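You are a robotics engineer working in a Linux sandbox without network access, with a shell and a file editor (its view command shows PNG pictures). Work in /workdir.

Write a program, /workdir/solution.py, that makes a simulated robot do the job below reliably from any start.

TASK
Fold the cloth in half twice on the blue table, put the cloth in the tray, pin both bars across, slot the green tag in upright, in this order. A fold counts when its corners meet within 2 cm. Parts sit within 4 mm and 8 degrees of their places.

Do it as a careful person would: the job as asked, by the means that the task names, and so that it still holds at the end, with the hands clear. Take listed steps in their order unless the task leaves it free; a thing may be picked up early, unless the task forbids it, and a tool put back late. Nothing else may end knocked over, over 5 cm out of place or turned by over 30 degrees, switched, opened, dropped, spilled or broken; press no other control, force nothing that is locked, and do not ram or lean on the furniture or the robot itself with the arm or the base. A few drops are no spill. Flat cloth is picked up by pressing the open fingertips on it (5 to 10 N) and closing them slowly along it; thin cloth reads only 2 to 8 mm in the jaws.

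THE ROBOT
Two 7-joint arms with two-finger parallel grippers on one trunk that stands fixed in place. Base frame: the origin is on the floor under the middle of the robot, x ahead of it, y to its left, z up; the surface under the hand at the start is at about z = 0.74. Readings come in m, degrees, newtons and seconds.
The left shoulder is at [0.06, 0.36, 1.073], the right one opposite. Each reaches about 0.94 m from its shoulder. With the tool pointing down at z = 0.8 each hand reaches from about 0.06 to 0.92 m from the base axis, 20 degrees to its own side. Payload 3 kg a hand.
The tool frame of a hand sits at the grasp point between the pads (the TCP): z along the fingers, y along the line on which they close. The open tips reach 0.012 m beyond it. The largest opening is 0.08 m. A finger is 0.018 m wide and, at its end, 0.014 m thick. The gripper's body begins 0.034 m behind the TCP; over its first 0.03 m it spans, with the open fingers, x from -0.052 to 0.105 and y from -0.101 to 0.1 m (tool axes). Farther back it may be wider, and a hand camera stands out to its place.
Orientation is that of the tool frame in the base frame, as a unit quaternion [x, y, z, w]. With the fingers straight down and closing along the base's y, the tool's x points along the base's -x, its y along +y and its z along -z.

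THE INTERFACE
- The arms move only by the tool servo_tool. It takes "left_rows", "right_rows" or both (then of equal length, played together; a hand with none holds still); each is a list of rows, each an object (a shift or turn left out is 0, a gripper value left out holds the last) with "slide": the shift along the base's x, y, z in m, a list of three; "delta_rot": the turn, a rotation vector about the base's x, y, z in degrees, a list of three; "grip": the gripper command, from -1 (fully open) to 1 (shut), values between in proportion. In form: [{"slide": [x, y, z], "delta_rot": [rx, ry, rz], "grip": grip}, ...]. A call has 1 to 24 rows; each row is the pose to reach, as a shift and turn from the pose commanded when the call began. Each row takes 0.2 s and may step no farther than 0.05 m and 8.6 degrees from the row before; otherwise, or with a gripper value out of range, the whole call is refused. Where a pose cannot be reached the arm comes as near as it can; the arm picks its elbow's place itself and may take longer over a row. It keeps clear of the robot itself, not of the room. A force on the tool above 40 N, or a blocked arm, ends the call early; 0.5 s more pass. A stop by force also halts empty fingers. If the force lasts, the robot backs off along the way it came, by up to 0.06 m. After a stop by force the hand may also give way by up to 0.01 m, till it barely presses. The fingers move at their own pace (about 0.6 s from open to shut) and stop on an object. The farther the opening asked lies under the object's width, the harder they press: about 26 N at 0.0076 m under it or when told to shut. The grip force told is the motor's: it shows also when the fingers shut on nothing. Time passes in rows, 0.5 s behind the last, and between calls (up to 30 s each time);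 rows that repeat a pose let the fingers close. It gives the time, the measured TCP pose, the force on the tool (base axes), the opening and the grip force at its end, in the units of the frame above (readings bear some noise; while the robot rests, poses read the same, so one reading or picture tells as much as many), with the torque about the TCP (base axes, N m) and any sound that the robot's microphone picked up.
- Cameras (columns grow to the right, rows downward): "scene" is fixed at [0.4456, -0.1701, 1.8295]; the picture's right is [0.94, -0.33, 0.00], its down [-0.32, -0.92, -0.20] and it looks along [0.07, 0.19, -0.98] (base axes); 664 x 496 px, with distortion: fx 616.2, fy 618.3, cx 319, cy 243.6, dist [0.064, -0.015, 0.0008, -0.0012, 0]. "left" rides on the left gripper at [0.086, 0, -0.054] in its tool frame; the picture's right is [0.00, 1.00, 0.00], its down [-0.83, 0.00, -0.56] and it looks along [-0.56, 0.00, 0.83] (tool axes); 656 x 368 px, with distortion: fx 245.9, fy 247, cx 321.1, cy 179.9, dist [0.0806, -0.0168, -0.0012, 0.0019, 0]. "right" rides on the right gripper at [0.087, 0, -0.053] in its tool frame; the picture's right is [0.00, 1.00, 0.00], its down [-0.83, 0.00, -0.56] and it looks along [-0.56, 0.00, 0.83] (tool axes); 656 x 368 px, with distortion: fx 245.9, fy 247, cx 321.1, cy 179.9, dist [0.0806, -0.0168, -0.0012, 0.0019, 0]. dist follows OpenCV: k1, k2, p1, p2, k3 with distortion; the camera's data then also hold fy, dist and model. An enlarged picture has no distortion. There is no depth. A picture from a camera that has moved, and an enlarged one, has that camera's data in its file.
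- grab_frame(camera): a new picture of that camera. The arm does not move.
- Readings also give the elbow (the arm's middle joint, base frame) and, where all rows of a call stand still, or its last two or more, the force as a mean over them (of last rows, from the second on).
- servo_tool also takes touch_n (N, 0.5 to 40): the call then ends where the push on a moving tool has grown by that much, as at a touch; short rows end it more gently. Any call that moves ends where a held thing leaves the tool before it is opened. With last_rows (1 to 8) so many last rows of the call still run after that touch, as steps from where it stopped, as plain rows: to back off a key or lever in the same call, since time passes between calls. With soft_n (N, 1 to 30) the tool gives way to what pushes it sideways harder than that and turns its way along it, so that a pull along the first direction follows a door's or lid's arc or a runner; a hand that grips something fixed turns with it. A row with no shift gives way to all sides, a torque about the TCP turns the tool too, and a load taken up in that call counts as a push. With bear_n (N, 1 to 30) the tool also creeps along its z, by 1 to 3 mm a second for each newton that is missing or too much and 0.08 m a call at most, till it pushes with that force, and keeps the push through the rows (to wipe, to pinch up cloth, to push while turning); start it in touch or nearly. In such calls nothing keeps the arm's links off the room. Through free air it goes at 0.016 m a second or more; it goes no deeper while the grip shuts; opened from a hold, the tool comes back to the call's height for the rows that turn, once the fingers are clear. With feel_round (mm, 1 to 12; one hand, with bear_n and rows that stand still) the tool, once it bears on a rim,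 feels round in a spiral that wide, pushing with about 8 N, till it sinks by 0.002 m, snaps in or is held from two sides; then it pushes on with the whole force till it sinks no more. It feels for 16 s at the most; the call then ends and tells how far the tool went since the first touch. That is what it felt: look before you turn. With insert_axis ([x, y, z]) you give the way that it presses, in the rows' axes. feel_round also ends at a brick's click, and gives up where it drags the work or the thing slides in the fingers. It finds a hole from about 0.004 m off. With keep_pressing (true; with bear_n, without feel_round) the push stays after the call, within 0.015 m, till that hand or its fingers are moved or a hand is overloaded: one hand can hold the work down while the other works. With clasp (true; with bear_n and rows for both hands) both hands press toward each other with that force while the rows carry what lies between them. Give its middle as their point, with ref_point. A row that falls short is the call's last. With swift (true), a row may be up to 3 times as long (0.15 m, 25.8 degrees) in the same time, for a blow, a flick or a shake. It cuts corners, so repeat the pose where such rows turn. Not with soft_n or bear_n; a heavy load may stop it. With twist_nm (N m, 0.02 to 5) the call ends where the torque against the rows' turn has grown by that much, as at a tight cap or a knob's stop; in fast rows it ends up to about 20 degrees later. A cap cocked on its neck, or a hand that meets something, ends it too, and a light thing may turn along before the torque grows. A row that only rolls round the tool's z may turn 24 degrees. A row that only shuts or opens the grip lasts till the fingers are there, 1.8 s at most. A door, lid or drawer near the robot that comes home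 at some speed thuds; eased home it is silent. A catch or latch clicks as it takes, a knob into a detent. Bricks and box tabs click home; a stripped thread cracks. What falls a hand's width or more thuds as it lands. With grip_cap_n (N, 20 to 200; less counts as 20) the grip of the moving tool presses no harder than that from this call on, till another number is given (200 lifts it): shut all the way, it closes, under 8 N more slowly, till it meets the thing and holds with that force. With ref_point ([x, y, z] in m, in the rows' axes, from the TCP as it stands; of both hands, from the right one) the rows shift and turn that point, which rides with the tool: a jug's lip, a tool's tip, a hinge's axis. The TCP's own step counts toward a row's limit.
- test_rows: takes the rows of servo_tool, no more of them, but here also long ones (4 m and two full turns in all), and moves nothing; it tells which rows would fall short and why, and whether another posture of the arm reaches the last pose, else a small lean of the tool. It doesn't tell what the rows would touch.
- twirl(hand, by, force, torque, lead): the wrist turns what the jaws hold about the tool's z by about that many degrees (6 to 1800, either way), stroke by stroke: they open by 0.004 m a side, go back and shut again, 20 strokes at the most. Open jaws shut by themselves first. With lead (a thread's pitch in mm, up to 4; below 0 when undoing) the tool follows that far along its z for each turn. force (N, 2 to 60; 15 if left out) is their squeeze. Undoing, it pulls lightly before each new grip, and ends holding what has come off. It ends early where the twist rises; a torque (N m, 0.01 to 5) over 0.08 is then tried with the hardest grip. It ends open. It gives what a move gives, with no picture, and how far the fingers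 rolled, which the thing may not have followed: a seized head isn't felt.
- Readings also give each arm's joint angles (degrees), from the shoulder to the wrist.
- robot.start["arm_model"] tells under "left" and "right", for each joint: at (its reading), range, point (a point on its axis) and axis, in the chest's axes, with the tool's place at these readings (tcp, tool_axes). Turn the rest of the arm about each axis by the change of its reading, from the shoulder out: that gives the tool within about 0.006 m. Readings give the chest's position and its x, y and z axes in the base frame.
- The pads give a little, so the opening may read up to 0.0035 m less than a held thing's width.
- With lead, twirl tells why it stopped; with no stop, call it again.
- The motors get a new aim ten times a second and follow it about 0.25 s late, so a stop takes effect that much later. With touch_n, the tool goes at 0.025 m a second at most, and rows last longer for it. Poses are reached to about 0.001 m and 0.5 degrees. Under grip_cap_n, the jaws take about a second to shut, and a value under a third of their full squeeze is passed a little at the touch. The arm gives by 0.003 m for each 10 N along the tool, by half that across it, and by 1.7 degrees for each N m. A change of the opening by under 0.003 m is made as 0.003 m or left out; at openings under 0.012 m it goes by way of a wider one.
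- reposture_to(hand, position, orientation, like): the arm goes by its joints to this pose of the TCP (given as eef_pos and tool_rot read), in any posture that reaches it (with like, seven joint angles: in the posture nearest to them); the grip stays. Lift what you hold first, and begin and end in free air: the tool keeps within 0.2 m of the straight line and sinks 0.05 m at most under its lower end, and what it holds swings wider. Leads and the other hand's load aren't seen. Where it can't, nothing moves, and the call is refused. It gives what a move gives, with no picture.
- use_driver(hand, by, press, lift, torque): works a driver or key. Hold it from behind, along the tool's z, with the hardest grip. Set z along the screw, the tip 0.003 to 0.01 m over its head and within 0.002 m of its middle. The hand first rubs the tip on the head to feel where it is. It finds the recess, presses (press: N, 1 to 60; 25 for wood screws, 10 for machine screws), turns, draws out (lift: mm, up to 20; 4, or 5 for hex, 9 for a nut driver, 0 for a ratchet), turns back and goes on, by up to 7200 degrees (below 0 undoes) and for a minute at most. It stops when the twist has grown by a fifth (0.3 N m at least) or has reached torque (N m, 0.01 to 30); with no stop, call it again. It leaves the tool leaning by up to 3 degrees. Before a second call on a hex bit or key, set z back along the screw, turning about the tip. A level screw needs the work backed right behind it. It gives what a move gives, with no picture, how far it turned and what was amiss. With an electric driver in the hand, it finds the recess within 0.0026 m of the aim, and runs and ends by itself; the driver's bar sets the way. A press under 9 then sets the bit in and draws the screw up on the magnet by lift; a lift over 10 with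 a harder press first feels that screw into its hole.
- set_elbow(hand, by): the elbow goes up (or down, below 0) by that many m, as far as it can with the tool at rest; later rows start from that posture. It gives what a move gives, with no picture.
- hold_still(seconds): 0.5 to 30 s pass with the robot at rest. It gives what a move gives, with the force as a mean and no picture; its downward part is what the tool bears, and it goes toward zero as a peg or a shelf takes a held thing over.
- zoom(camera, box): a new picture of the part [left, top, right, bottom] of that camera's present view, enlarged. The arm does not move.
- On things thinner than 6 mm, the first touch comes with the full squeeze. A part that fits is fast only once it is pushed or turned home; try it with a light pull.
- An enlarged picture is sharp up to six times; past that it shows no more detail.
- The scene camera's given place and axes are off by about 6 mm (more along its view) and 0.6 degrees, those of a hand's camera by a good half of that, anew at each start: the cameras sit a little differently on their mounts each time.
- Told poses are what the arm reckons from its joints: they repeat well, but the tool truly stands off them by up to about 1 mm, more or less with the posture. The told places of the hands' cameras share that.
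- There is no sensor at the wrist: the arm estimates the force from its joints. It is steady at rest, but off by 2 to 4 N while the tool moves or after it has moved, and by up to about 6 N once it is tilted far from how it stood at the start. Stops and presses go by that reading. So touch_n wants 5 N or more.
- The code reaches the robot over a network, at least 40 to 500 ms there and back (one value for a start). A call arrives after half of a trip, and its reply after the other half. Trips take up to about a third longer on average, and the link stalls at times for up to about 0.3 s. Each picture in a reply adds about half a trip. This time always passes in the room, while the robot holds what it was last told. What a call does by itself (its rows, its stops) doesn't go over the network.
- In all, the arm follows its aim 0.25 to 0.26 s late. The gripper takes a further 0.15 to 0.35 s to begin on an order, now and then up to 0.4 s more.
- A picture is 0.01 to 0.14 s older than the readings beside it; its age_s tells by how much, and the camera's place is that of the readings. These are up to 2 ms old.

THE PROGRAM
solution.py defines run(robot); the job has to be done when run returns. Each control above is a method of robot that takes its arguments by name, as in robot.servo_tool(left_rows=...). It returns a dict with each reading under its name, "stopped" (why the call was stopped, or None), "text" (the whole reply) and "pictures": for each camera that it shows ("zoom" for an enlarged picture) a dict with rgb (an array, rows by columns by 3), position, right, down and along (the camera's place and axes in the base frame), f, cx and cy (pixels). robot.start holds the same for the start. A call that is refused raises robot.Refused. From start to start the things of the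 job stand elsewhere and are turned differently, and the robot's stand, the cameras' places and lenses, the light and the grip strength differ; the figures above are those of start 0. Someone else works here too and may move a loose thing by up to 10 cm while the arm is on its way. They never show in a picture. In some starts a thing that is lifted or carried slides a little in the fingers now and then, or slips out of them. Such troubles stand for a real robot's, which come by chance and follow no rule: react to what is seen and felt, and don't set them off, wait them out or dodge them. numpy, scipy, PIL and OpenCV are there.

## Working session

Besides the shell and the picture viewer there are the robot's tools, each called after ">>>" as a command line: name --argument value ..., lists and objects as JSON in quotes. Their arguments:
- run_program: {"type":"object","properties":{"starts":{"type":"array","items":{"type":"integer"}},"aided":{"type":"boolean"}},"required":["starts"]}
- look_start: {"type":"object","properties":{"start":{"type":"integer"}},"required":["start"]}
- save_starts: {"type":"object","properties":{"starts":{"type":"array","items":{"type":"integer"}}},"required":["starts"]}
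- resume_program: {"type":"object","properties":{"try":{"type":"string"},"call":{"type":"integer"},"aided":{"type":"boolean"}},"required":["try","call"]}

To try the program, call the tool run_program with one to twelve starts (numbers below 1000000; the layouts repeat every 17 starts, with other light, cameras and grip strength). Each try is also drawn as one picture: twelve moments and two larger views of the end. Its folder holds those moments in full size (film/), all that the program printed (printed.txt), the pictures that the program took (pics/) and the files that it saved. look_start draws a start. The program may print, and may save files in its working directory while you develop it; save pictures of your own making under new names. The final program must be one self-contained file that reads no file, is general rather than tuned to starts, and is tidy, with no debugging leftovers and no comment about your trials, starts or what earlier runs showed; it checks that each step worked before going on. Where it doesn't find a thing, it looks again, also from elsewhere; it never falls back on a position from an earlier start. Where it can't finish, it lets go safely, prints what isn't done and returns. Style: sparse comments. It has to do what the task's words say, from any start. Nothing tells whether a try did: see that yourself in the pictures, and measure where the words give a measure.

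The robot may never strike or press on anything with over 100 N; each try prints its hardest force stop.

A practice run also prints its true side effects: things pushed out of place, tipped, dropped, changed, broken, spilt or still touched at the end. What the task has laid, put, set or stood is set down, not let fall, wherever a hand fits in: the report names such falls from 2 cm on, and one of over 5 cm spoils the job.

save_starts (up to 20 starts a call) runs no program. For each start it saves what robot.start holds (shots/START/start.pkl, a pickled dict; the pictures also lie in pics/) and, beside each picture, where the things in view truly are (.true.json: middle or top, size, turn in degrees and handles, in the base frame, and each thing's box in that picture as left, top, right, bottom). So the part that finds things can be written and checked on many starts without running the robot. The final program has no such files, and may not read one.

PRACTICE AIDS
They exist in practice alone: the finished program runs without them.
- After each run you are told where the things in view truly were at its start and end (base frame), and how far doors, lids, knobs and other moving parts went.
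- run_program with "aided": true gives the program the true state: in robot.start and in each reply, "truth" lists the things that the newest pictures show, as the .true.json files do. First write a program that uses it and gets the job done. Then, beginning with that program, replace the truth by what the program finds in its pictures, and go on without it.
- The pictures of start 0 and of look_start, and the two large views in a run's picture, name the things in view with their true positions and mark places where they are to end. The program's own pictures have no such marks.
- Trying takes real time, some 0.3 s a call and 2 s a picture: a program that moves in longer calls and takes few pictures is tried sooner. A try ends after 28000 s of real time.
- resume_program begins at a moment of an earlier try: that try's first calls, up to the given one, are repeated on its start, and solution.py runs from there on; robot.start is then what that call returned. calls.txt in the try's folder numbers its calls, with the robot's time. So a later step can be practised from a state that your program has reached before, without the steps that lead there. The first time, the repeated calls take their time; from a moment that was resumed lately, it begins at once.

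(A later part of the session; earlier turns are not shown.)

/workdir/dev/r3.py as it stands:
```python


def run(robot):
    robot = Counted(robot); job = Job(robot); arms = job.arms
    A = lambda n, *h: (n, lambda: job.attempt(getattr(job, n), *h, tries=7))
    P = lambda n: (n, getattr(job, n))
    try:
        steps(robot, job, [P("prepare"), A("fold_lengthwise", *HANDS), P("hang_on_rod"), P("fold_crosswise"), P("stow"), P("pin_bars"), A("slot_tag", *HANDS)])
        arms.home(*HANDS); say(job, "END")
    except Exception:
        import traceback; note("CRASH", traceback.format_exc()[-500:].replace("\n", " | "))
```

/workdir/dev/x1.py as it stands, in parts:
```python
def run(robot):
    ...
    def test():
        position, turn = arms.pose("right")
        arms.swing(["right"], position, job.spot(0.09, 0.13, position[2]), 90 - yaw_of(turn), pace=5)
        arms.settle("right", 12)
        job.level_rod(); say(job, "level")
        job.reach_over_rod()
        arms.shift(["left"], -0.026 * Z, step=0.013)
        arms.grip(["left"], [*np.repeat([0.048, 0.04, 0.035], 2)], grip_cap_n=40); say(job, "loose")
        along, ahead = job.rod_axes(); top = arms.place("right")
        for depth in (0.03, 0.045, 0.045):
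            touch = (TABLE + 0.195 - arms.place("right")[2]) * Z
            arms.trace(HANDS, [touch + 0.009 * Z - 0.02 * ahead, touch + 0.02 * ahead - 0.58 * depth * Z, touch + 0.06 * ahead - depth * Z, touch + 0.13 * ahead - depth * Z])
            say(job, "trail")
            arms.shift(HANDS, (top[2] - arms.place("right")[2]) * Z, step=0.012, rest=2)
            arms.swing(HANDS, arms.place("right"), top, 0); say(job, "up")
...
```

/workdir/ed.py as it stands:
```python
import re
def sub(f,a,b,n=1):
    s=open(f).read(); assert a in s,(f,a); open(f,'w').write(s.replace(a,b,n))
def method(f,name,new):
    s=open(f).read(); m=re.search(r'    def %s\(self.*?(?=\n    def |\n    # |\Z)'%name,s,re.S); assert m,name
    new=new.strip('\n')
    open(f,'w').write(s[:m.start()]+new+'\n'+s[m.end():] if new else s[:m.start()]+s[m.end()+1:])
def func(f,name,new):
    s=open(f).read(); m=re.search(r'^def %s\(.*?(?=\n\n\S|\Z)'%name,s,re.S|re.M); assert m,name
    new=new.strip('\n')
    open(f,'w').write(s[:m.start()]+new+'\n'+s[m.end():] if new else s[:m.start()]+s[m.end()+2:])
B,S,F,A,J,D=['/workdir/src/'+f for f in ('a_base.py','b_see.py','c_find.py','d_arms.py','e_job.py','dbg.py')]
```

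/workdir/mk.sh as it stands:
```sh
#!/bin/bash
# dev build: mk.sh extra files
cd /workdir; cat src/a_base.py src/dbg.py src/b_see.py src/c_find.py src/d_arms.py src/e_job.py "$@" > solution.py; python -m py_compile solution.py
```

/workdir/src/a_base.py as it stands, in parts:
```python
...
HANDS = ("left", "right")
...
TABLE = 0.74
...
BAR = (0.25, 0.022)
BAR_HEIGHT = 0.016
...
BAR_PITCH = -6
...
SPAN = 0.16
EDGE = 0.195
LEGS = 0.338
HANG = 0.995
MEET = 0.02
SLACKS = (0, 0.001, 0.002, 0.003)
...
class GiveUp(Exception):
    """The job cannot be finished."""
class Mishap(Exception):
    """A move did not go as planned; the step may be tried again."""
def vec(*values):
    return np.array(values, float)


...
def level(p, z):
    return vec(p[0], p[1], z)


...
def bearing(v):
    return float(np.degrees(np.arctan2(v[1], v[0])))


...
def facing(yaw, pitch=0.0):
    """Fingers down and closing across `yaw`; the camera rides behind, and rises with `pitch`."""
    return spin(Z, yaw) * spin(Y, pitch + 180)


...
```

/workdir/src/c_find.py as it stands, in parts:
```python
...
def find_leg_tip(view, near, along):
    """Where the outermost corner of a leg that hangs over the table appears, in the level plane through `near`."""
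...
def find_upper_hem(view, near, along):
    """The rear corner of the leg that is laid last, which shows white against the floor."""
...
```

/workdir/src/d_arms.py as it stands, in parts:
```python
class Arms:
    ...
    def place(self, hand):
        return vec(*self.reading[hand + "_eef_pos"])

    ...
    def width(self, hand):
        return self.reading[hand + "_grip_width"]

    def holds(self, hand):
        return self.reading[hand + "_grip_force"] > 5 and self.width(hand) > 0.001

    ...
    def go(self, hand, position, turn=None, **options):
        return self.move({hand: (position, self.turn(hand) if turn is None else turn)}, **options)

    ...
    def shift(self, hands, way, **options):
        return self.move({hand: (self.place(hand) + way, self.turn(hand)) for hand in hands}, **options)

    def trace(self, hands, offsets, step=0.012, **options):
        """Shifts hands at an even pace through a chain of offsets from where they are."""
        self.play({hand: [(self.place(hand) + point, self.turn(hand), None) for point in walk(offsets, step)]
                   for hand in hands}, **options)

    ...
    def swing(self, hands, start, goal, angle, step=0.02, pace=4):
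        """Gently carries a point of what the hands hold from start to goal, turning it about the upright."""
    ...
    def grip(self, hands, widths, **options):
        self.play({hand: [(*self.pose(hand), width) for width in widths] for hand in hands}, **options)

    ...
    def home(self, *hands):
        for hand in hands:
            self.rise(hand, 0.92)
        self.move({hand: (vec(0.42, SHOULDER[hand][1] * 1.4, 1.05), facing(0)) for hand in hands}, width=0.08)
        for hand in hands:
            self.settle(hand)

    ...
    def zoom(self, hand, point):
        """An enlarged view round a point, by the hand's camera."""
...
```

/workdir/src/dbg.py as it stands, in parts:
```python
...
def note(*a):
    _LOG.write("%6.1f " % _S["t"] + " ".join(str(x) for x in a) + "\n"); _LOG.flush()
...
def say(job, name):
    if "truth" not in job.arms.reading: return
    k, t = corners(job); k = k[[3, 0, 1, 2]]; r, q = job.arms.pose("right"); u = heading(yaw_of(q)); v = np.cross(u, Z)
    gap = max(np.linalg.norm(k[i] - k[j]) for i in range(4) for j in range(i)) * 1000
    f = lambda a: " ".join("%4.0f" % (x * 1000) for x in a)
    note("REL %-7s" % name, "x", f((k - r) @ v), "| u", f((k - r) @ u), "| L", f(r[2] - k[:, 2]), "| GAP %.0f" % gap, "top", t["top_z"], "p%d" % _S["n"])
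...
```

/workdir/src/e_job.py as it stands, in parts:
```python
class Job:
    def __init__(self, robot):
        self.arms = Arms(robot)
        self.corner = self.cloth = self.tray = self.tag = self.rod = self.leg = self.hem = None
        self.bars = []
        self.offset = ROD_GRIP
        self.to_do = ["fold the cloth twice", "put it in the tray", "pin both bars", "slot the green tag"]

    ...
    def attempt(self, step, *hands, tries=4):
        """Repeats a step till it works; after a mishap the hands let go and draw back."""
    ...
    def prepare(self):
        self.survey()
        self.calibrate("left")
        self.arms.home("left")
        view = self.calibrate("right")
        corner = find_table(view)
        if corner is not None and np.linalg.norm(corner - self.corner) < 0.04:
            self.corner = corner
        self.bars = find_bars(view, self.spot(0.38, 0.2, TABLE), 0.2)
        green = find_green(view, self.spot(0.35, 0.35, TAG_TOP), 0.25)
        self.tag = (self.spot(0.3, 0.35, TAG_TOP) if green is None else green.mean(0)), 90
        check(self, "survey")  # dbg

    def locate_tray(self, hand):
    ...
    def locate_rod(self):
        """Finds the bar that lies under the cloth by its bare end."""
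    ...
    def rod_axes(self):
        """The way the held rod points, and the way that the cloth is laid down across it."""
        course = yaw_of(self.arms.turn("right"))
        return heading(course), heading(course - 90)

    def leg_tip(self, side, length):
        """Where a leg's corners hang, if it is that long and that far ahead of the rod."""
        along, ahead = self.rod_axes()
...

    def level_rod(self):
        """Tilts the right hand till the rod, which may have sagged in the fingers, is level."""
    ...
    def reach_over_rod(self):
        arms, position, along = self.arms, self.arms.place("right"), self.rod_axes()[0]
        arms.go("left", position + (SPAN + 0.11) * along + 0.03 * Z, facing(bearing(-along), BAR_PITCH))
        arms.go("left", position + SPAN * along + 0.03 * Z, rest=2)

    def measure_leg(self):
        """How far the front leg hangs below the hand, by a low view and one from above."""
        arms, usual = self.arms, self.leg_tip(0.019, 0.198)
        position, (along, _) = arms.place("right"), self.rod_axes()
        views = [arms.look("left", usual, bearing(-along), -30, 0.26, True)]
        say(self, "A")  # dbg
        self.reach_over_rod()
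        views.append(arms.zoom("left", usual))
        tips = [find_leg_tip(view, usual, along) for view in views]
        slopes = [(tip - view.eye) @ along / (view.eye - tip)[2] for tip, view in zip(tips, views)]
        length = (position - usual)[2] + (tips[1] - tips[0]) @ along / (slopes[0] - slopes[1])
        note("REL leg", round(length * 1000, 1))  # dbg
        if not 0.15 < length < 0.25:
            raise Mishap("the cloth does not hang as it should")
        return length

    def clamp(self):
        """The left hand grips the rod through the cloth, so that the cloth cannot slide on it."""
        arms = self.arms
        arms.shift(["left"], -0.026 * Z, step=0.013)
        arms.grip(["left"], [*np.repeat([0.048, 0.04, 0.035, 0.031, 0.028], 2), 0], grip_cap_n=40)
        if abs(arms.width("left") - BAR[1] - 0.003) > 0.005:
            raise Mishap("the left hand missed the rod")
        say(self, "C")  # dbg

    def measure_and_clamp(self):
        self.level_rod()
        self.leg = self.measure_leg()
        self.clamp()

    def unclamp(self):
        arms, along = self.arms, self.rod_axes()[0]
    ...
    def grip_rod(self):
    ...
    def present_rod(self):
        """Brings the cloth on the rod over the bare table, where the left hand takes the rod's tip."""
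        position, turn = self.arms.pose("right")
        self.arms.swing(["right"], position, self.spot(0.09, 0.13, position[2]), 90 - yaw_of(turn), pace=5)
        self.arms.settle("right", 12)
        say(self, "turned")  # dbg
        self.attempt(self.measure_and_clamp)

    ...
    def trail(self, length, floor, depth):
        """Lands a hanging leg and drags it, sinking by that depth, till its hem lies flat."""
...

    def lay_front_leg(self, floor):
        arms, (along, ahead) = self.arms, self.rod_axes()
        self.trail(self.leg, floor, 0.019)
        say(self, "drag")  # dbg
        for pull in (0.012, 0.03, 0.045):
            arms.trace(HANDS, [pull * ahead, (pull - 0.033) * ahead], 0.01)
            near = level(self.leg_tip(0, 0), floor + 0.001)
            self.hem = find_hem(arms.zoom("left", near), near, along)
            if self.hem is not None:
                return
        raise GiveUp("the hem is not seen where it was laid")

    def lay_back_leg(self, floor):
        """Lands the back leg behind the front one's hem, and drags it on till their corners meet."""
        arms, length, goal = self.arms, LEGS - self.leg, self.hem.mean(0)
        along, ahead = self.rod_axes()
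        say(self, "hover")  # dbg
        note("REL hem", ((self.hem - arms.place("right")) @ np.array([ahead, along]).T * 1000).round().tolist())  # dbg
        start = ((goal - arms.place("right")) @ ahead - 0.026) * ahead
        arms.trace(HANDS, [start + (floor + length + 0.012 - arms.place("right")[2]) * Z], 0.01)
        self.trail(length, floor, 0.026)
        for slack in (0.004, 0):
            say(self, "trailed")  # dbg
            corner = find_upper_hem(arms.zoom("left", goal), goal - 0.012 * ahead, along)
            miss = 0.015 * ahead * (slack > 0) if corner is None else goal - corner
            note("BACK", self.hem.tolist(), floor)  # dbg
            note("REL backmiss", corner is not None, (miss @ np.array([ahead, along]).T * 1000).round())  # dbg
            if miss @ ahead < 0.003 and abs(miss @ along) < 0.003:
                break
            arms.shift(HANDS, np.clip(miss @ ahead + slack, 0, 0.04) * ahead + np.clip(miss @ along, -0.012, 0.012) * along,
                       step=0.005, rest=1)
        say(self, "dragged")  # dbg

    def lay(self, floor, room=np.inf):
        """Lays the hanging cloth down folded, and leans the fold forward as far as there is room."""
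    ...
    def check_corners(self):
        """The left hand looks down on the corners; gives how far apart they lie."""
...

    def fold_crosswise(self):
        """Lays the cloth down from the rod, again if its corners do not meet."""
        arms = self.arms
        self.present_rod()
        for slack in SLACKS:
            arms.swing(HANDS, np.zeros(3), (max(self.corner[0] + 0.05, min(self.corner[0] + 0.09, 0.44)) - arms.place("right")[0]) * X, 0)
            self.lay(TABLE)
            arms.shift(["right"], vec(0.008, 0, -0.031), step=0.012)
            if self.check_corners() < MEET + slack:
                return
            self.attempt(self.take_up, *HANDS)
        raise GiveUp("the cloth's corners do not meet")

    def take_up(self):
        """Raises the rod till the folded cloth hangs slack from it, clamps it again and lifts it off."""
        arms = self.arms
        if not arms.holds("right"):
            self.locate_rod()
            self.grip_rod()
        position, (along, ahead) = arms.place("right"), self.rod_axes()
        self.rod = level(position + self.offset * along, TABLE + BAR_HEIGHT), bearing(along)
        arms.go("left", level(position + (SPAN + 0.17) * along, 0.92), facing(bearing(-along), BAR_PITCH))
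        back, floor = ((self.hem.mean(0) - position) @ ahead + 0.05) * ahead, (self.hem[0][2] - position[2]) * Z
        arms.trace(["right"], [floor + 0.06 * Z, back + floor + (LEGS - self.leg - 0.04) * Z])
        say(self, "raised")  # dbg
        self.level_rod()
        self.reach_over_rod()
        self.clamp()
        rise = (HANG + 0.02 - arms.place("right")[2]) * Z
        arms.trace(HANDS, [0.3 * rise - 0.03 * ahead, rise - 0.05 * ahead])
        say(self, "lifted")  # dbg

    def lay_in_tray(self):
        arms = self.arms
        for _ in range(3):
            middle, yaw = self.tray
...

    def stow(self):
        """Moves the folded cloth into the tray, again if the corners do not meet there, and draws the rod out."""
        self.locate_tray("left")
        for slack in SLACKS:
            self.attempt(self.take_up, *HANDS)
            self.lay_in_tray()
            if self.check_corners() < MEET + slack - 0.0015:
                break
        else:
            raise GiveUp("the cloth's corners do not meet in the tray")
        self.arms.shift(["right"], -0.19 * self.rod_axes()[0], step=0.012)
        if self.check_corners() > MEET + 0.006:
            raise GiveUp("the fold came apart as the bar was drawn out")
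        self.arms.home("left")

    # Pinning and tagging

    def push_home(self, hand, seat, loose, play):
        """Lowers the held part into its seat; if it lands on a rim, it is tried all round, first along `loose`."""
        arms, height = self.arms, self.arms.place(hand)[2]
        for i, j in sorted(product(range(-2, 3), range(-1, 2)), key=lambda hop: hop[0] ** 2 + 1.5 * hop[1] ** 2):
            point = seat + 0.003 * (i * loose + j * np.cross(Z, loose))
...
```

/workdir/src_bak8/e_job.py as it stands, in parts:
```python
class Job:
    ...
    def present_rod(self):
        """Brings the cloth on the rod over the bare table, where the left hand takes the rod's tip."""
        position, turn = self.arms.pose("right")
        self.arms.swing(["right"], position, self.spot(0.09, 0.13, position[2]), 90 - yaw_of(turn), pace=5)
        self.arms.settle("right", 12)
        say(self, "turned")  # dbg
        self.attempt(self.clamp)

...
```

```bash
cd /workdir; python3 - <<'E'
from ed import *
sub(J,"self.leg = self.hem = None","self.leg = self.back_tip = self.hem = None")
method(J,'reach_over_rod','')
sub(J,'''        self.reach_over_rod()
        views.append''','''        arms.go("left", position + (SPAN + 0.11) * along + 0.03 * Z, facing(bearing(-along), BAR_PITCH))
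        arms.go("left", position + SPAN * along + 0.03 * Z, rest=2)
        views.append''')
method(J,'measure_and_clamp','')
method(J,'clamp','''
    def clamp(self):
        """Levels the rod and measures the cloth on it; then the left hand grips the rod through the cloth."""
        arms = self.arms
        self.level_rod()
        self.leg = self.measure_leg()
        arms.shift(["left"], -0.026 * Z, step=0.013)
        arms.grip(["left"], [*np.repeat([0.048, 0.04, 0.035, 0.031, 0.028], 2), 0], grip_cap_n=40)
        if abs(arms.width("left") - BAR[1] - 0.003) > 0.005:
            raise Mishap("the left hand missed the rod")
        usual, along = self.leg_tip(-0.025, LEGS - self.leg), self.rod_axes()[0]
        self.back_tip = (find_leg_tip(arms.zoom("left", usual), usual, along) - arms.place("right")) @ along
        say(self, "C")  # dbg
        note("REL back", np.round(self.back_tip * 1000, 1))  # dbg
''')
sub(J,"self.attempt(self.measure_and_clamp)","self.attempt(self.clamp)")
sub(J,"self.trail(self.leg, floor, 0.019)","self.trail(self.leg, floor, 0.019 if self.leg > 0.186 else 0.015)")
method(J,'lay_back_leg','''
    def lay_back_leg(self, floor):
        """Lands the back leg behind the front one's hem, and drags it on till their corners meet."""
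        arms, length, hem = self.arms, LEGS - self.leg, self.hem.mean(0)
        position, (along, ahead) = arms.place("right"), self.rod_axes()
        say(self, "hover")  # dbg
        note("REL hem", ((self.hem - position) @ np.array([ahead, along]).T * 1000).round().tolist())  # dbg
        start = ((hem - position) @ ahead - 0.026) * ahead + (floor + length + 0.012 - position[2]) * Z
        side = np.clip((hem - position) @ along - self.back_tip - 0.005, -0.022, 0.02) * along
        arms.trace(HANDS, [start, start + side], 0.01)
        self.trail(length, floor, 0.026)
        for unseen, give in ((0.015, 0), (0, 0.005)):
            say(self, "trailed")  # dbg
            corner = find_upper_hem(arms.zoom("left", hem), hem - 0.012 * ahead, along)
            behind = unseen if corner is None else (hem - corner) @ ahead
            note("BACK", self.hem.tolist(), floor)  # dbg
            note("REL behind", corner is not None, round(behind * 1000), "side", round(side @ along * 1000))  # dbg
            if behind < 0.01:
                break
            arms.shift(HANDS, min(behind - 0.001 - give, 0.035) * ahead, step=0.005, rest=1)
        say(self, "dragged")  # dbg
''')
method(J,'fold_crosswise','''
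    def fold_crosswise(self):
        """Lays the cloth down from the rod, again if its corners do not meet."""
        arms = self.arms
        for slack in SLACKS:
            self.present_rod()
            arms.swing(HANDS, np.zeros(3), np.clip(0.44 - arms.place("right")[0], -0.04, 0) * X, 0)
            self.lay(TABLE)
            arms.shift(["right"], vec(0.016, 0, -0.025), step=0.012)
            if self.check_corners() < MEET + slack - 0.001:
                return
            self.attempt(self.take_up, "right")
        raise GiveUp("the cloth's corners do not meet")
''')
method(J,'take_up','''
    def take_up(self):
        """Lifts the folded cloth with the rod short of the fold, so that the front leg hangs longer."""
        arms = self.arms
        if not arms.holds("right"):
            self.locate_rod()
            self.grip_rod()
        position, (along, ahead) = arms.place("right"), self.rod_axes()
        position = level(position + ((self.hem.mean(0) - position) @ ahead + 0.138) * ahead, TABLE + 0.03)
        self.rod = level(position + self.offset * along, TABLE + BAR_HEIGHT), bearing(along)
        arms.go("right", position, step=0.006)
        self.lift_rod(HANG)

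    def lift_rod(self, height):
        """Lifts the rod on a curve back over the corners, which then have least way to slide."""
        arms, (along, ahead) = self.arms, self.rod_axes()
        overhang = (self.hem.mean(0) - arms.place("right")) @ along - EDGE + 0.005
        arms.shift(["right"], np.clip(overhang, -0.02, 0.03) * along, step=0.006)
        say(self, "pushed")  # dbg
        rise = (height - arms.place("right")[2]) * Z
        arms.trace(["right"], [0.12 * rise, 0.4 * rise - 0.03 * ahead, 0.72 * rise - 0.08 * ahead, rise - 0.11 * ahead])
''')
sub(J,'''            self.attempt(self.take_up, "right")
        raise''','''            arms.home("left")
            self.attempt(self.take_up, "right")
        raise''')
method(J,'stow','''
    def stow(self):
        """Moves the folded cloth into the tray, again if the corners do not meet there, and draws the rod out."""
        arms = self.arms
        arms.home("left")
        self.attempt(self.take_up, "right")
        self.locate_tray("left")
        for slack in SLACKS:
            self.present_rod()
            self.lay_in_tray()
            if self.check_corners() < MEET + slack - 0.001:
                break
            arms.home("left")
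            self.lift_rod(HANG + 0.02)
        else:
            raise GiveUp("the cloth's corners do not meet in the tray")
        arms.shift(["right"], -0.19 * self.rod_axes()[0], step=0.012)
        if self.check_corners() > MEET + 0.006:
            raise GiveUp("the fold came apart as the bar was drawn out")
        arms.home("left")
''')
E
./mk.sh dev/r3.py
```

```text
(no output)
```

>>> run_program --starts '[116,117,118,119,120,121,122,123]' --aided true

```text
start 116: the program ran to its end; ended at 470 s after 271 calls; force stops 0; side effects: none; picture: runs/105_start116/film.png
truly, at the start (base frame, m): cloth middle [0.53, -0.129, 0.741], its own corners [[0.395, 0.058, 0.741], [0.396, -0.302, 0.742], [0.656, -0.311, 0.741], [0.655, 0.049, 0.741]], 100% lying open; blue table top [0.649, 0.315, 0.74], turned -90.0 degrees; tray top [0.545, 0.215, 0.744], turned -90.0 degrees; keeper bar middle [0.713, -0.155, 0.748], turned 91.0 degrees; keeper bar middle [0.816, -0.103, 0.748], turned -80.0 degrees; green tag middle [0.705, 0.03, 0.78], turned -90.0 degrees; tray middle [0.539, 0.215, 0.767], turned -90.0 degrees; swatch pad middle [0.6, 0.415, 0.752], turned -180.0 degrees; leaflet middle [0.843, 0.325, 0.873], turned -90.0 degrees; brown mailer right inner wall middle [0.52, 0.514, 0.741], turned to 0.0 degrees (shut 90.0, open 0.0); label roll middle [0.898, -0.28, 0.76], turned 90.0 degrees; red tag middle [0.765, 0.03, 0.78], turned -90.0 degrees; label roll middle [0.89, -0.205, 0.76], turned 90.0 degrees; brown mailer right wall top middle [0.52, 0.545, 0.741], turned to 0.0 degrees (shut 90.0, open 0.0); brown mailer right back ear middle [0.612, 0.582, 0.741], turned to 0.0 degrees (shut 90.0, open 0.0); brown mailer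 right outer wall middle [0.52, 0.578, 0.741], turned to 0.0 degrees (shut 90.0, open 0.0)
truly, at the end (base frame, m): cloth middle [0.544, 0.212, 0.756], its own corners [[0.471, 0.279, 0.748], [0.48, 0.267, 0.747], [0.482, 0.281, 0.745], [0.472, 0.271, 0.75]], 21% lying open; blue table top [0.649, 0.315, 0.74], turned -90.0 degrees; tray top [0.545, 0.215, 0.744], turned -90.0 degrees; keeper bar middle [0.494, 0.216, 0.783], turned 90.0 degrees; keeper bar middle [0.594, 0.214, 0.783], turned -90.0 degrees; green tag middle [0.41, 0.215, 0.779], turned -90.0 degrees; binding roll middle [0.46, 0.415, 0.756], turned 90.0 degrees; brown mailer right front ear middle [0.428, 0.582, 0.741], turned to -0.0 degrees (shut 90.0, open 0.0); brown mailer right inner wall middle [0.52, 0.514, 0.741], turned to 0.0 degrees (shut 90.0, open 0.0); swatch pad middle [0.6, 0.415, 0.752], turned -180.0 degrees; blue t-shirt middle [0.464, -0.744, 0.786], its own corners (two of the hem, then the upper outer ends) [[0.562, -0.786, 0.742], [0.53, -0.768, 0.741], [0.561, -0.704, 0.77], [0.56, -0.718, 0.744]], the middle of its top edge [0.405, -0.723, 0.819], 13% lying open; tray middle [0.539, 0.215, 0.767], turned -90.0 degrees
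truly, parts that move: brown mailer right inner wall turns from 90 (shut) to 0 (open) degrees: 0 at the start, 0 to 0 on the way, 0 at the end; brown mailer right wall top turns from 90 (shut) to 0 (open) degrees: 0 at the start, 0 to 0 on the way, 0 at the end; brown mailer right back ear turns from 90 (shut) to 0 (open) degrees: 0 at the start, 0 to 0 on the way, 0 at the end; brown mailer right outer wall turns from 90 (shut) to 0 (open) degrees: 0 at the start, 0 to 0 on the way, 0 at the end; brown mailer back wall turns from 90 (shut) to 0 (open) degrees: -0 at the start, -0 to -0 on the way, -0 at the end; brown mailer right lid wing turns from 90 (shut) to 0 (open) degrees: 0 at the start, 0 to 0 on the way, 0 at the end; brown mailer right front ear turns from 90 (shut) to 0 (open) degrees: -0 at the start, -0 to -0 on the way, -0 at the end; brown mailer front wall turns from 90 (shut) to 0 (open) degrees: 0 at the start, 0 to 0 on the way, 0 at the end

start 117: the program ran to its end; ended at 536 s after 327 calls; force stops 0; side effects: none; picture: runs/105_start117/film.png
truly, at the start (base frame, m): cloth middle [0.515, -0.112, 0.741], its own corners [[0.381, 0.075, 0.741], [0.38, -0.285, 0.742], [0.64, -0.294, 0.741], [0.641, 0.065, 0.741]], 100% lying open; blue table top [0.649, 0.315, 0.74], turned -90.0 degrees; tray top [0.545, 0.215, 0.744], turned -90.0 degrees; keeper bar middle [0.759, -0.182, 0.748], turned -85.0 degrees; keeper bar middle [0.824, -0.205, 0.748], turned 93.0 degrees; green tag middle [0.705, 0.03, 0.78], turned -90.0 degrees; tray middle [0.539, 0.215, 0.767], turned -90.0 degrees; red tag middle [0.765, 0.03, 0.78], turned -90.0 degrees; leaflet middle [0.843, 0.325, 0.873], turned -90.0 degrees; swatch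 pad middle [0.6, 0.415, 0.752], turned -180.0 degrees; brown mailer right inner wall middle [0.52, 0.514, 0.741], turned to 0.0 degrees (shut 90.0, open 0.0)
truly, at the end (base frame, m): cloth middle [0.553, 0.21, 0.756], its own corners [[0.48, 0.265, 0.748], [0.482, 0.272, 0.747], [0.482, 0.28, 0.745], [0.501, 0.28, 0.747]], 24% lying open; blue table top [0.649, 0.315, 0.74], turned -90.0 degrees; tray top [0.545, 0.215, 0.744], turned -90.0 degrees; keeper bar middle [0.496, 0.216, 0.783], turned -90.0 degrees; keeper bar middle [0.596, 0.217, 0.783], turned 90.0 degrees; green tag middle [0.41, 0.216, 0.779], turned -90.0 degrees; binding roll middle [0.46, 0.415, 0.756], turned 90.0 degrees; brown mailer right front ear middle [0.428, 0.582, 0.741], turned to -0.0 degrees (shut 90.0, open 0.0); brown mailer right inner wall middle [0.52, 0.514, 0.741], turned to 0.0 degrees (shut 90.0, open 0.0); brown mailer right wall top middle [0.52, 0.545, 0.741], turned to 0.0 degrees (shut 90.0, open 0.0); brown mailer right outer wall middle [0.52, 0.578, 0.741], turned to 0.0 degrees (shut 90.0, open 0.0); swatch pad middle [0.6, 0.415, 0.752], turned -180.0 degrees; blue t-shirt middle [0.464, -0.744, 0.786], its own corners (two of the hem, then the upper outer ends) [[0.562, -0.786, 0.742], [0.53, -0.768, 0.741], [0.561, -0.704, 0.77], [0.56, -0.718, 0.744]], the middle of its top edge [0.405, -0.723, 0.819], 13% lying open; brown mailer front wall middle [0.427, 0.71, 0.741], turned to 0.0 degrees (shut 90.0, open 0.0); brown mailer right back ear middle [0.612, 0.582, 0.741], turned to 0.0 degrees (shut 90.0, open 0.0); brown mailer middle [0.52, 0.71, 0.741], turned -90.0 degrees
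truly, parts that move: brown mailer right inner wall turns from 90 (shut) to 0 (open) degrees: 0 at the start, 0 to 0 on the way, 0 at the end; brown mailer right front ear turns from 90 (shut) to 0 (open) degrees: -0 at the start, -0 to -0 on the way, -0 at the end; brown mailer right wall top turns from 90 (shut) to 0 (open) degrees: 0 at the start, 0 to 0 on the way, 0 at the end; brown mailer right outer wall turns from 90 (shut) to 0 (open) degrees: 0 at the start, 0 to 0 on the way, 0 at the end; brown mailer front wall turns from 90 (shut) to 0 (open) degrees: 0 at the start, 0 to 0 on the way, 0 at the end; brown mailer right back ear turns from 90 (shut) to 0 (open) degrees: 0 at the start, 0 to 0 on the way, 0 at the end; brown mailer back wall turns from 90 (shut) to 0 (open) degrees: -0 at the start, -0 to -0 on the way, -0 at the end

start 118: the program ran to its end; ended at 383 s after 238 calls; force stops 0; side effects: ks bar is still touched; picture: runs/105_start118/film.png
truly, at the start (base frame, m): cloth middle [0.53, -0.029, 0.741], its own corners [[0.395, 0.158, 0.741], [0.396, -0.202, 0.742], [0.656, -0.211, 0.741], [0.655, 0.149, 0.741]], 100% lying open; blue table top [0.649, 0.415, 0.74], turned -90.0 degrees; tray top [0.545, 0.315, 0.744], turned -90.0 degrees; keeper bar middle [0.819, -0.137, 0.748], turned 84.0 degrees; keeper bar middle [0.696, -0.076, 0.748], turned 87.0 degrees; green tag middle [0.705, 0.13, 0.78], turned -90.0 degrees; tray middle [0.539, 0.315, 0.767], turned -90.0 degrees; leaflet middle [0.843, 0.425, 0.873], turned -90.0 degrees; red tag middle [0.765, 0.13, 0.78], turned -90.0 degrees; swatch pad middle [0.6, 0.515, 0.752], turned -180.0 degrees; binding roll middle [0.46, 0.515, 0.756],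 turned 90.0 degrees; label roll middle [0.898, -0.18, 0.76], turned 90.0 degrees; label roll middle [0.89, -0.105, 0.76], turned 90.0 degrees
truly, at the end (base frame, m): cloth middle [0.482, 0.022, 0.754], its own corners [[0.539, 0.112, 0.741], [0.446, 0.085, 0.741], [0.478, 0.093, 0.741], [0.521, 0.109, 0.741]], 21% lying open; blue table top [0.649, 0.415, 0.74], turned -90.0 degrees; tray top [0.545, 0.315, 0.744], turned -90.0 degrees; keeper bar middle [0.819, -0.137, 0.748], turned 84.0 degrees; keeper bar middle [0.439, -0.035, 1.007], turned 90.0 degrees; green tag middle [0.705, 0.13, 0.78], turned -90.0 degrees; tray middle [0.539, 0.315, 0.767], turned -90.0 degrees; red tag middle [0.765, 0.13, 0.78], turned -90.0 degrees
truly, parts that move: brown mailer right inner wall turns from 90 (shut) to 0 (open) degrees: 0 at the start, 0 to 0 on the way, 0 at the end; brown mailer right wall top turns from 90 (shut) to 0 (open) degrees: 0 at the start, 0 to 0 on the way, 0 at the end; brown mailer right front ear turns from 90 (shut) to 0 (open) degrees: -0 at the start, -0 to -0 on the way, -0 at the end; brown mailer right outer wall turns from 90 (shut) to 0 (open) degrees: 0 at the start, 0 to 0 on the way, 0 at the end; brown mailer right back ear turns from 90 (shut) to 0 (open) degrees: 0 at the start, 0 to 0 on the way, 0 at the end

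start 119: the program ran to its end; ended at 447 s after 253 calls; force stops 0; side effects: none; picture: runs/105_start119/film.png
truly, at the start (base frame, m): cloth middle [0.53, -0.129, 0.741], its own corners [[0.395, 0.058, 0.741], [0.396, -0.302, 0.742], [0.656, -0.311, 0.741], [0.655, 0.049, 0.741]], 100% lying open; blue table top [0.649, 0.315, 0.74], turned -90.0 degrees; tray top [0.545, 0.215, 0.744], turned -90.0 degrees; keeper bar middle [0.703, -0.179, 0.748], turned -86.0 degrees; keeper bar middle [0.805, -0.166, 0.748], turned -99.0 degrees; green tag middle [0.705, 0.03, 0.78], turned -90.0 degrees; tray middle [0.539, 0.215, 0.767], turned -90.0 degrees; swatch pad middle [0.6, 0.415, 0.752], turned -180.0 degrees; binding roll middle [0.46, 0.415, 0.756], turned 90.0 degrees; leaflet middle [0.843, 0.325, 0.873], turned -90.0 degrees; label roll middle [0.898, -0.28, 0.76], turned 90.0 degrees; brown mailer right inner wall middle [0.52, 0.514, 0.741], turned to 0.0 degrees (shut 90.0, open 0.0); label roll middle [0.89, -0.205, 0.76], turned 90.0 degrees; red tag middle [0.765, 0.03, 0.78], turned -90.0 degrees; brown mailer right wall top middle [0.52, 0.545, 0.741], turned to 0.0 degrees (shut 90.0, open 0.0); label roll middle [0.898, -0.13, 0.76], turned 90.0 degrees
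truly, at the end (base frame, m): cloth middle [0.543, 0.205, 0.753], its own corners [[0.465, 0.27, 0.747], [0.473, 0.271, 0.747], [0.475, 0.273, 0.745], [0.471, 0.261, 0.75]], 24% lying open; blue table top [0.649, 0.315, 0.74], turned -90.0 degrees; tray top [0.545, 0.215, 0.744], turned -90.0 degrees; keeper bar middle [0.495, 0.215, 0.783], turned -90.0 degrees; keeper bar middle [0.596, 0.215, 0.783], turned -90.0 degrees; green tag middle [0.41, 0.215, 0.779], turned -90.0 degrees; binding roll middle [0.46, 0.415, 0.756], turned 90.0 degrees; brown mailer right front ear middle [0.428, 0.582, 0.741], turned to -0.0 degrees (shut 90.0, open 0.0); brown mailer right inner wall middle [0.52, 0.514, 0.741], turned to 0.0 degrees (shut 90.0, open 0.0); brown mailer right wall top middle [0.52, 0.545, 0.741], turned to 0.0 degrees (shut 90.0, open 0.0); brown mailer right outer wall middle [0.52, 0.578, 0.741], turned to 0.0 degrees (shut 90.0, open 0.0); swatch pad middle [0.6, 0.415, 0.752], turned -180.0 degrees; blue t-shirt middle [0.464, -0.744, 0.786], its own corners (two of the hem, then the upper outer ends) [[0.562, -0.786, 0.742], [0.53, -0.768, 0.741], [0.561, -0.704, 0.77], [0.56, -0.718, 0.744]], the middle of its top edge [0.405, -0.723, 0.819], 13% lying open; brown mailer front wall middle [0.427, 0.71, 0.741], turned to 0.0 degrees (shut 90.0, open 0.0); brown mailer right back ear middle [0.612, 0.582, 0.741], turned to 0.0 degrees (shut 90.0, open 0.0); brown mailer middle [0.52, 0.71, 0.741], turned -90.0 degrees
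truly, parts that move: brown mailer right inner wall turns from 90 (shut) to 0 (open) degrees: 0 at the start, 0 to 0 on the way, 0 at the end; brown mailer right wall top turns from 90 (shut) to 0 (open) degrees: 0 at the start, 0 to 0 on the way, 0 at the end; brown mailer right outer wall turns from 90 (shut) to 0 (open) degrees: 0 at the start, 0 to 0 on the way, 0 at the end; brown mailer right back ear turns from 90 (shut) to 0 (open) degrees: 0 at the start, 0 to 0 on the way, 0 at the end; brown mailer back wall turns from 90 (shut) to 0 (open) degrees: -0 at the start, -0 to -0 on the way, -0 at the end; brown mailer right lid wing turns from 90 (shut) to 0 (open) degrees: 0 at the start, 0 to 0 on the way, 0 at the end; brown mailer right front ear turns from 90 (shut) to 0 (open) degrees: -0 at the start, -0 to -0 on the way, -0 at the end; brown mailer front wall turns from 90 (shut) to 0 (open) degrees: 0 at the start, 0 to 0 on the way, 0 at the end

start 120: the program ran to its end; ended at 175 s after 95 calls; force stops 0; side effects: none; picture: runs/105_start120/film.png
truly, at the start (base frame, m): cloth middle [0.53, -0.129, 0.741], its own corners [[0.395, 0.058, 0.741], [0.396, -0.302, 0.742], [0.656, -0.311, 0.741], [0.655, 0.049, 0.741]], 100% lying open; blue table top [0.649, 0.315, 0.74], turned -90.0 degrees; tray top [0.545, 0.215, 0.744], turned -90.0 degrees; keeper bar middle [0.702, -0.175, 0.748], turned -90.0 degrees; keeper bar middle [0.801, -0.191, 0.748], turned -79.0 degrees; green tag middle [0.705, 0.03, 0.78], turned -90.0 degrees; tray middle [0.539, 0.215, 0.767], turned -90.0 degrees; swatch pad middle [0.6, 0.415, 0.752], turned -180.0 degrees; binding roll middle [0.46, 0.415, 0.756], turned 90.0 degrees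; leaflet middle [0.843, 0.325, 0.873], turned -90.0 degrees; red tag middle [0.765, 0.03, 0.78], turned -90.0 degrees; brown mailer right inner wall middle [0.52, 0.514, 0.741], turned to 0.0 degrees (shut 90.0, open 0.0); brown mailer right wall top middle [0.52, 0.545, 0.741], turned to 0.0 degrees (shut 90.0, open 0.0)
truly, at the end (base frame, m): cloth middle [0.453, -0.136, 0.751], its own corners [[0.516, -0.015, 0.741], [0.517, -0.271, 0.741], [0.519, -0.276, 0.742], [0.514, -0.023, 0.743]], 40% lying open; blue table top [0.649, 0.315, 0.74], turned -90.0 degrees; tray top [0.545, 0.215, 0.744], turned -90.0 degrees; keeper bar middle [0.375, -0.139, 0.751], turned -162.0 degrees; keeper bar middle [0.801, -0.191, 0.748], turned -79.0 degrees; green tag middle [0.705, 0.03, 0.78], turned -90.0 degrees; binding roll middle [0.46, 0.415, 0.756], turned 90.0 degrees; brown mailer right front ear middle [0.428, 0.582, 0.741], turned to -0.0 degrees (shut 90.0, open 0.0); brown mailer right inner wall middle [0.52, 0.514, 0.741], turned to 0.0 degrees (shut 90.0, open 0.0); brown mailer right wall top middle [0.52, 0.545, 0.741], turned to 0.0 degrees (shut 90.0, open 0.0); brown mailer right outer wall middle [0.52, 0.578, 0.741], turned to 0.0 degrees (shut 90.0, open 0.0); swatch pad middle [0.6, 0.415, 0.752], turned -180.0 degrees; brown mailer front wall middle [0.427, 0.71, 0.741], turned to 0.0 degrees (shut 90.0, open 0.0); brown mailer right back ear middle [0.612, 0.582, 0.741], turned to 0.0 degrees (shut 90.0, open 0.0); brown mailer middle [0.52, 0.71, 0.741], turned -90.0 degrees; brown mailer back wall middle [0.613, 0.71, 0.741], turned to -0.0 degrees (shut 90.0, open 0.0)
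truly, parts that move: brown mailer right inner wall turns from 90 (shut) to 0 (open) degrees: 0 at the start, 0 to 0 on the way, 0 at the end; brown mailer right wall top turns from 90 (shut) to 0 (open) degrees: 0 at the start, 0 to 0 on the way, 0 at the end; brown mailer right front ear turns from 90 (shut) to 0 (open) degrees: -0 at the start, -0 to -0 on the way, -0 at the end; brown mailer right outer wall turns from 90 (shut) to 0 (open) degrees: 0 at the start, 0 to 0 on the way, 0 at the end; brown mailer front wall turns from 90 (shut) to 0 (open) degrees: 0 at the start, 0 to 0 on the way, 0 at the end; brown mailer right back ear turns from 90 (shut) to 0 (open) degrees: 0 at the start, 0 to 0 on the way, 0 at the end; brown mailer back wall turns from 90 (shut) to 0 (open) degrees: -0 at the start, -0 to -0 on the way, -0 at the end

start 121: the program ran to its end; ended at 752 s after 402 calls; force stops 0; side effects: none; picture: runs/105_start121/film.png
truly, at the start (base frame, m): cloth middle [0.58, -0.229, 0.741], its own corners [[0.445, -0.042, 0.741], [0.446, -0.402, 0.742], [0.706, -0.411, 0.741], [0.705, -0.051, 0.741]], 100% lying open; blue table top [0.699, 0.215, 0.74], turned -90.0 degrees; tray top [0.595, 0.115, 0.744], turned -90.0 degrees; keeper bar middle [0.741, -0.248, 0.748], turned -88.0 degrees; keeper bar middle [0.829, -0.296, 0.748], turned 100.0 degrees; green tag middle [0.755, -0.07, 0.78], turned -90.0 degrees; tray middle [0.589, 0.115, 0.767], turned -90.0 degrees; binding roll middle [0.51, 0.315, 0.756], turned 90.0 degrees; swatch pad middle [0.65, 0.315, 0.752], turned -180.0 degrees; leaflet middle [0.893, 0.225, 0.873], turned -90.0 degrees; brown mailer right inner wall middle [0.57, 0.413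, 0.741], turned to 0.0 degrees (shut 90.0, open 0.0); red tag middle [0.815, -0.07, 0.78], turned -90.0 degrees; brown mailer right wall top middle [0.57, 0.445, 0.741], turned to 0.0 degrees (shut 90.0, open 0.0)
truly, at the end (base frame, m): cloth middle [0.592, 0.132, 0.755], its own corners [[0.518, 0.2, 0.746], [0.518, 0.167, 0.747], [0.523, 0.196, 0.745], [0.523, 0.199, 0.748]], 24% lying open; blue table top [0.699, 0.215, 0.74], turned -90.0 degrees; tray top [0.596, 0.115, 0.744], turned -89.0 degrees; keeper bar middle [0.546, 0.115, 0.783], turned -90.0 degrees; keeper bar middle [0.647, 0.115, 0.783], turned 91.0 degrees; green tag middle [0.46, 0.113, 0.779], turned -89.0 degrees; brown mailer right front ear middle [0.478, 0.482, 0.741], turned to -0.0 degrees (shut 90.0, open 0.0); brown mailer front wall middle [0.477, 0.61, 0.741], turned to 0.0 degrees (shut 90.0, open 0.0); brown mailer right outer wall middle [0.57, 0.477, 0.741], turned to 0.0 degrees (shut 90.0, open 0.0); brown mailer right wall top middle [0.57, 0.445, 0.741], turned to 0.0 degrees (shut 90.0, open 0.0); brown mailer right inner wall middle [0.57, 0.413, 0.741], turned to 0.0 degrees (shut 90.0, open 0.0); brown mailer middle [0.57, 0.61, 0.741], turned -90.0 degrees; binding roll middle [0.51, 0.315, 0.756], turned 90.0 degrees; brown mailer right back ear middle [0.662, 0.482, 0.741], turned to 0.0 degrees (shut 90.0, open 0.0); brown mailer back wall middle [0.663, 0.61, 0.741], turned to -0.0 degrees (shut 90.0, open 0.0); swatch pad middle [0.65, 0.315, 0.752], turned -180.0 degrees
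truly, parts that move: brown mailer right inner wall turns from 90 (shut) to 0 (open) degrees: 0 at the start, 0 to 0 on the way, 0 at the end; brown mailer right wall top turns from 90 (shut) to 0 (open) degrees: 0 at the start, 0 to 0 on the way, 0 at the end; brown mailer right front ear turns from 90 (shut) to 0 (open) degrees: -0 at the start, -0 to -0 on the way, -0 at the end; brown mailer front wall turns from 90 (shut) to 0 (open) degrees: 0 at the start, 0 to 0 on the way, 0 at the end; brown mailer right outer wall turns from 90 (shut) to 0 (open) degrees: 0 at the start, 0 to 0 on the way, 0 at the end; brown mailer right back ear turns from 90 (shut) to 0 (open) degrees: 0 at the start, 0 to 0 on the way, 0 at the end; brown mailer back wall turns from 90 (shut) to 0 (open) degrees: -0 at the start, -0 to -0 on the way, -0 at the end

start 122: the program ran to its end; ended at 549 s after 293 calls; force stops 0; side effects: none; picture: runs/105_start122/film.png
truly, at the start (base frame, m): cloth middle [0.554, -0.097, 0.741], its own corners [[0.432, 0.098, 0.741], [0.408, -0.261, 0.742], [0.667, -0.287, 0.741], [0.691, 0.072, 0.741]], 100% lying open; blue table top [0.699, 0.365, 0.74], turned -90.0 degrees; tray top [0.595, 0.265, 0.744], turned -90.0 degrees; keeper bar middle [0.845, -0.051, 0.748], turned 90.0 degrees; keeper bar middle [0.786, -0.096, 0.748], turned -88.0 degrees; green tag middle [0.755, 0.08, 0.78], turned -90.0 degrees; tray middle [0.589, 0.265, 0.767], turned -90.0 degrees; red tag middle [0.815, 0.08, 0.78], turned -90.0 degrees; leaflet middle [0.893, 0.375, 0.873], turned -90.0 degrees; swatch pad middle [0.65, 0.465, 0.752], turned -180.0 degrees; binding roll middle [0.51, 0.465, 0.756], turned 90.0 degrees
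truly, at the end (base frame, m): cloth middle [0.604, 0.26, 0.755], its own corners [[0.531, 0.314, 0.745], [0.547, 0.32, 0.747], [0.538, 0.319, 0.745], [0.545, 0.321, 0.749]], 22% lying open; blue table top [0.699, 0.365, 0.74], turned -90.0 degrees; tray top [0.595, 0.265, 0.744], turned -90.0 degrees; keeper bar middle [0.646, 0.264, 0.783], turned 90.0 degrees; keeper bar middle [0.545, 0.266, 0.783], turned -90.0 degrees; green tag middle [0.46, 0.267, 0.779], turned -90.0 degrees; binding roll middle [0.51, 0.465, 0.756], turned 90.0 degrees; brown mailer right front ear middle [0.478, 0.632, 0.741], turned to -0.0 degrees (shut 90.0, open 0.0); blue t-shirt middle [0.514, -0.694, 0.786], its own corners (two of the hem, then the upper outer ends) [[0.612, -0.737, 0.742], [0.58, -0.718, 0.741], [0.611, -0.655, 0.77], [0.609, -0.668, 0.744]], the middle of its top edge [0.455, -0.673, 0.819], 13% lying open; brown mailer right inner wall middle [0.57, 0.563, 0.741], turned to 0.0 degrees (shut 90.0, open 0.0); brown mailer right wall top middle [0.57, 0.595, 0.741], turned to 0.0 degrees (shut 90.0, open 0.0); brown mailer right outer wall middle [0.57, 0.627, 0.741], turned to 0.0 degrees (shut 90.0, open 0.0); swatch pad middle [0.65, 0.465, 0.752], turned -180.0 degrees; brown mailer right back ear middle [0.662, 0.632, 0.741], turned to 0.0 degrees (shut 90.0, open 0.0); tray middle [0.589, 0.265, 0.767], turned -90.0 degrees; brown mailer middle [0.57, 0.76, 0.741], turned -90.0 degrees
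truly, parts that move: brown mailer right inner wall turns from 90 (shut) to 0 (open) degrees: 0 at the start, 0 to 0 on the way, 0 at the end; brown mailer right wall top turns from 90 (shut) to 0 (open) degrees: 0 at the start, 0 to 0 on the way, 0 at the end; brown mailer right outer wall turns from 90 (shut) to 0 (open) degrees: 0 at the start, 0 to 0 on the way, 0 at the end; brown mailer right back ear turns from 90 (shut) to 0 (open) degrees: 0 at the start, 0 to 0 on the way, 0 at the end; brown mailer right front ear turns from 90 (shut) to 0 (open) degrees: -0 at the start, -0 to -0 on the way, -0 at the end; brown mailer front wall turns from 90 (shut) to 0 (open) degrees: 0 at the start, 0 to 0 on the way, 0 at the end

start 123: the program ran to its end; ended at 565 s after 284 calls; force stops 0; side effects: none; picture: runs/105_start123/film.png
truly, at the start (base frame, m): cloth middle [0.523, -0.036, 0.741], its own corners [[0.398, 0.158, 0.741], [0.38, -0.202, 0.742], [0.639, -0.224, 0.741], [0.657, 0.135, 0.741]], 100% lying open; blue table top [0.649, 0.415, 0.74], turned -90.0 degrees; tray top [0.545, 0.315, 0.744], turned -90.0 degrees; keeper bar middle [0.705, -0.045, 0.748], turned -92.0 degrees; keeper bar middle [0.76, -0.064, 0.748], turned -92.0 degrees; green tag middle [0.705, 0.13, 0.78], turned -90.0 degrees; tray middle [0.539, 0.315, 0.767], turned -90.0 degrees; red tag middle [0.765, 0.13, 0.78], turned -90.0 degrees; binding roll middle [0.46, 0.515, 0.756], turned 90.0 degrees; swatch pad middle [0.6, 0.515, 0.752], turned -180.0 degrees
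truly, at the end (base frame, m): cloth middle [0.557, 0.332, 0.75], its own corners [[0.473, 0.399, 0.746], [0.468, 0.367, 0.747], [0.475, 0.396, 0.745], [0.475, 0.401, 0.747]], 29% lying open; blue table top [0.649, 0.415, 0.74], turned -90.0 degrees; tray top [0.545, 0.315, 0.744], turned -90.0 degrees; keeper bar middle [0.495, 0.314, 0.783], turned -90.0 degrees; keeper bar middle [0.595, 0.315, 0.783], turned -90.0 degrees; green tag middle [0.41, 0.316, 0.779], turned -90.0 degrees; binding roll middle [0.46, 0.515, 0.756], turned 90.0 degrees; blue t-shirt middle [0.464, -0.644, 0.786], its own corners (two of the hem, then the upper outer ends) [[0.562, -0.686, 0.742], [0.53, -0.668, 0.741], [0.561, -0.604, 0.77], [0.56, -0.618, 0.744]], the middle of its top edge [0.405, -0.623, 0.819], 13% lying open; brown mailer right inner wall middle [0.52, 0.614, 0.741], turned to 0.0 degrees (shut 90.0, open 0.0); swatch pad middle [0.6, 0.515, 0.752], turned -180.0 degrees; brown mailer right wall top middle [0.52, 0.645, 0.741], turned to 0.0 degrees (shut 90.0, open 0.0); brown mailer right front ear middle [0.428, 0.682, 0.741], turned to -0.0 degrees (shut 90.0, open 0.0); brown mailer right outer wall middle [0.52, 0.678, 0.741], turned to 0.0 degrees (shut 90.0, open 0.0); tray middle [0.539, 0.315, 0.767], turned -90.0 degrees; brown mailer right back ear middle [0.611, 0.682, 0.741], turned to 0.0 degrees (shut 90.0, open 0.0); brown mailer front wall middle [0.427, 0.81, 0.741], turned to 0.0 degrees (shut 90.0, open 0.0)
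truly, parts that move: brown mailer right inner wall turns from 90 (shut) to 0 (open) degrees: 0 at the start, 0 to 0 on the way, 0 at the end; brown mailer right wall top turns from 90 (shut) to 0 (open) degrees: 0 at the start, 0 to 0 on the way, 0 at the end; brown mailer right front ear turns from 90 (shut) to 0 (open) degrees: -0 at the start, -0 to -0 on the way, -0 at the end; brown mailer right outer wall turns from 90 (shut) to 0 (open) degrees: 0 at the start, 0 to 0 on the way, 0 at the end; brown mailer right back ear turns from 90 (shut) to 0 (open) degrees: 0 at the start, 0 to 0 on the way, 0 at the end; brown mailer front wall turns from 90 (shut) to 0 (open) degrees: 0 at the start, 0 to 0 on the way, 0 at the end
```

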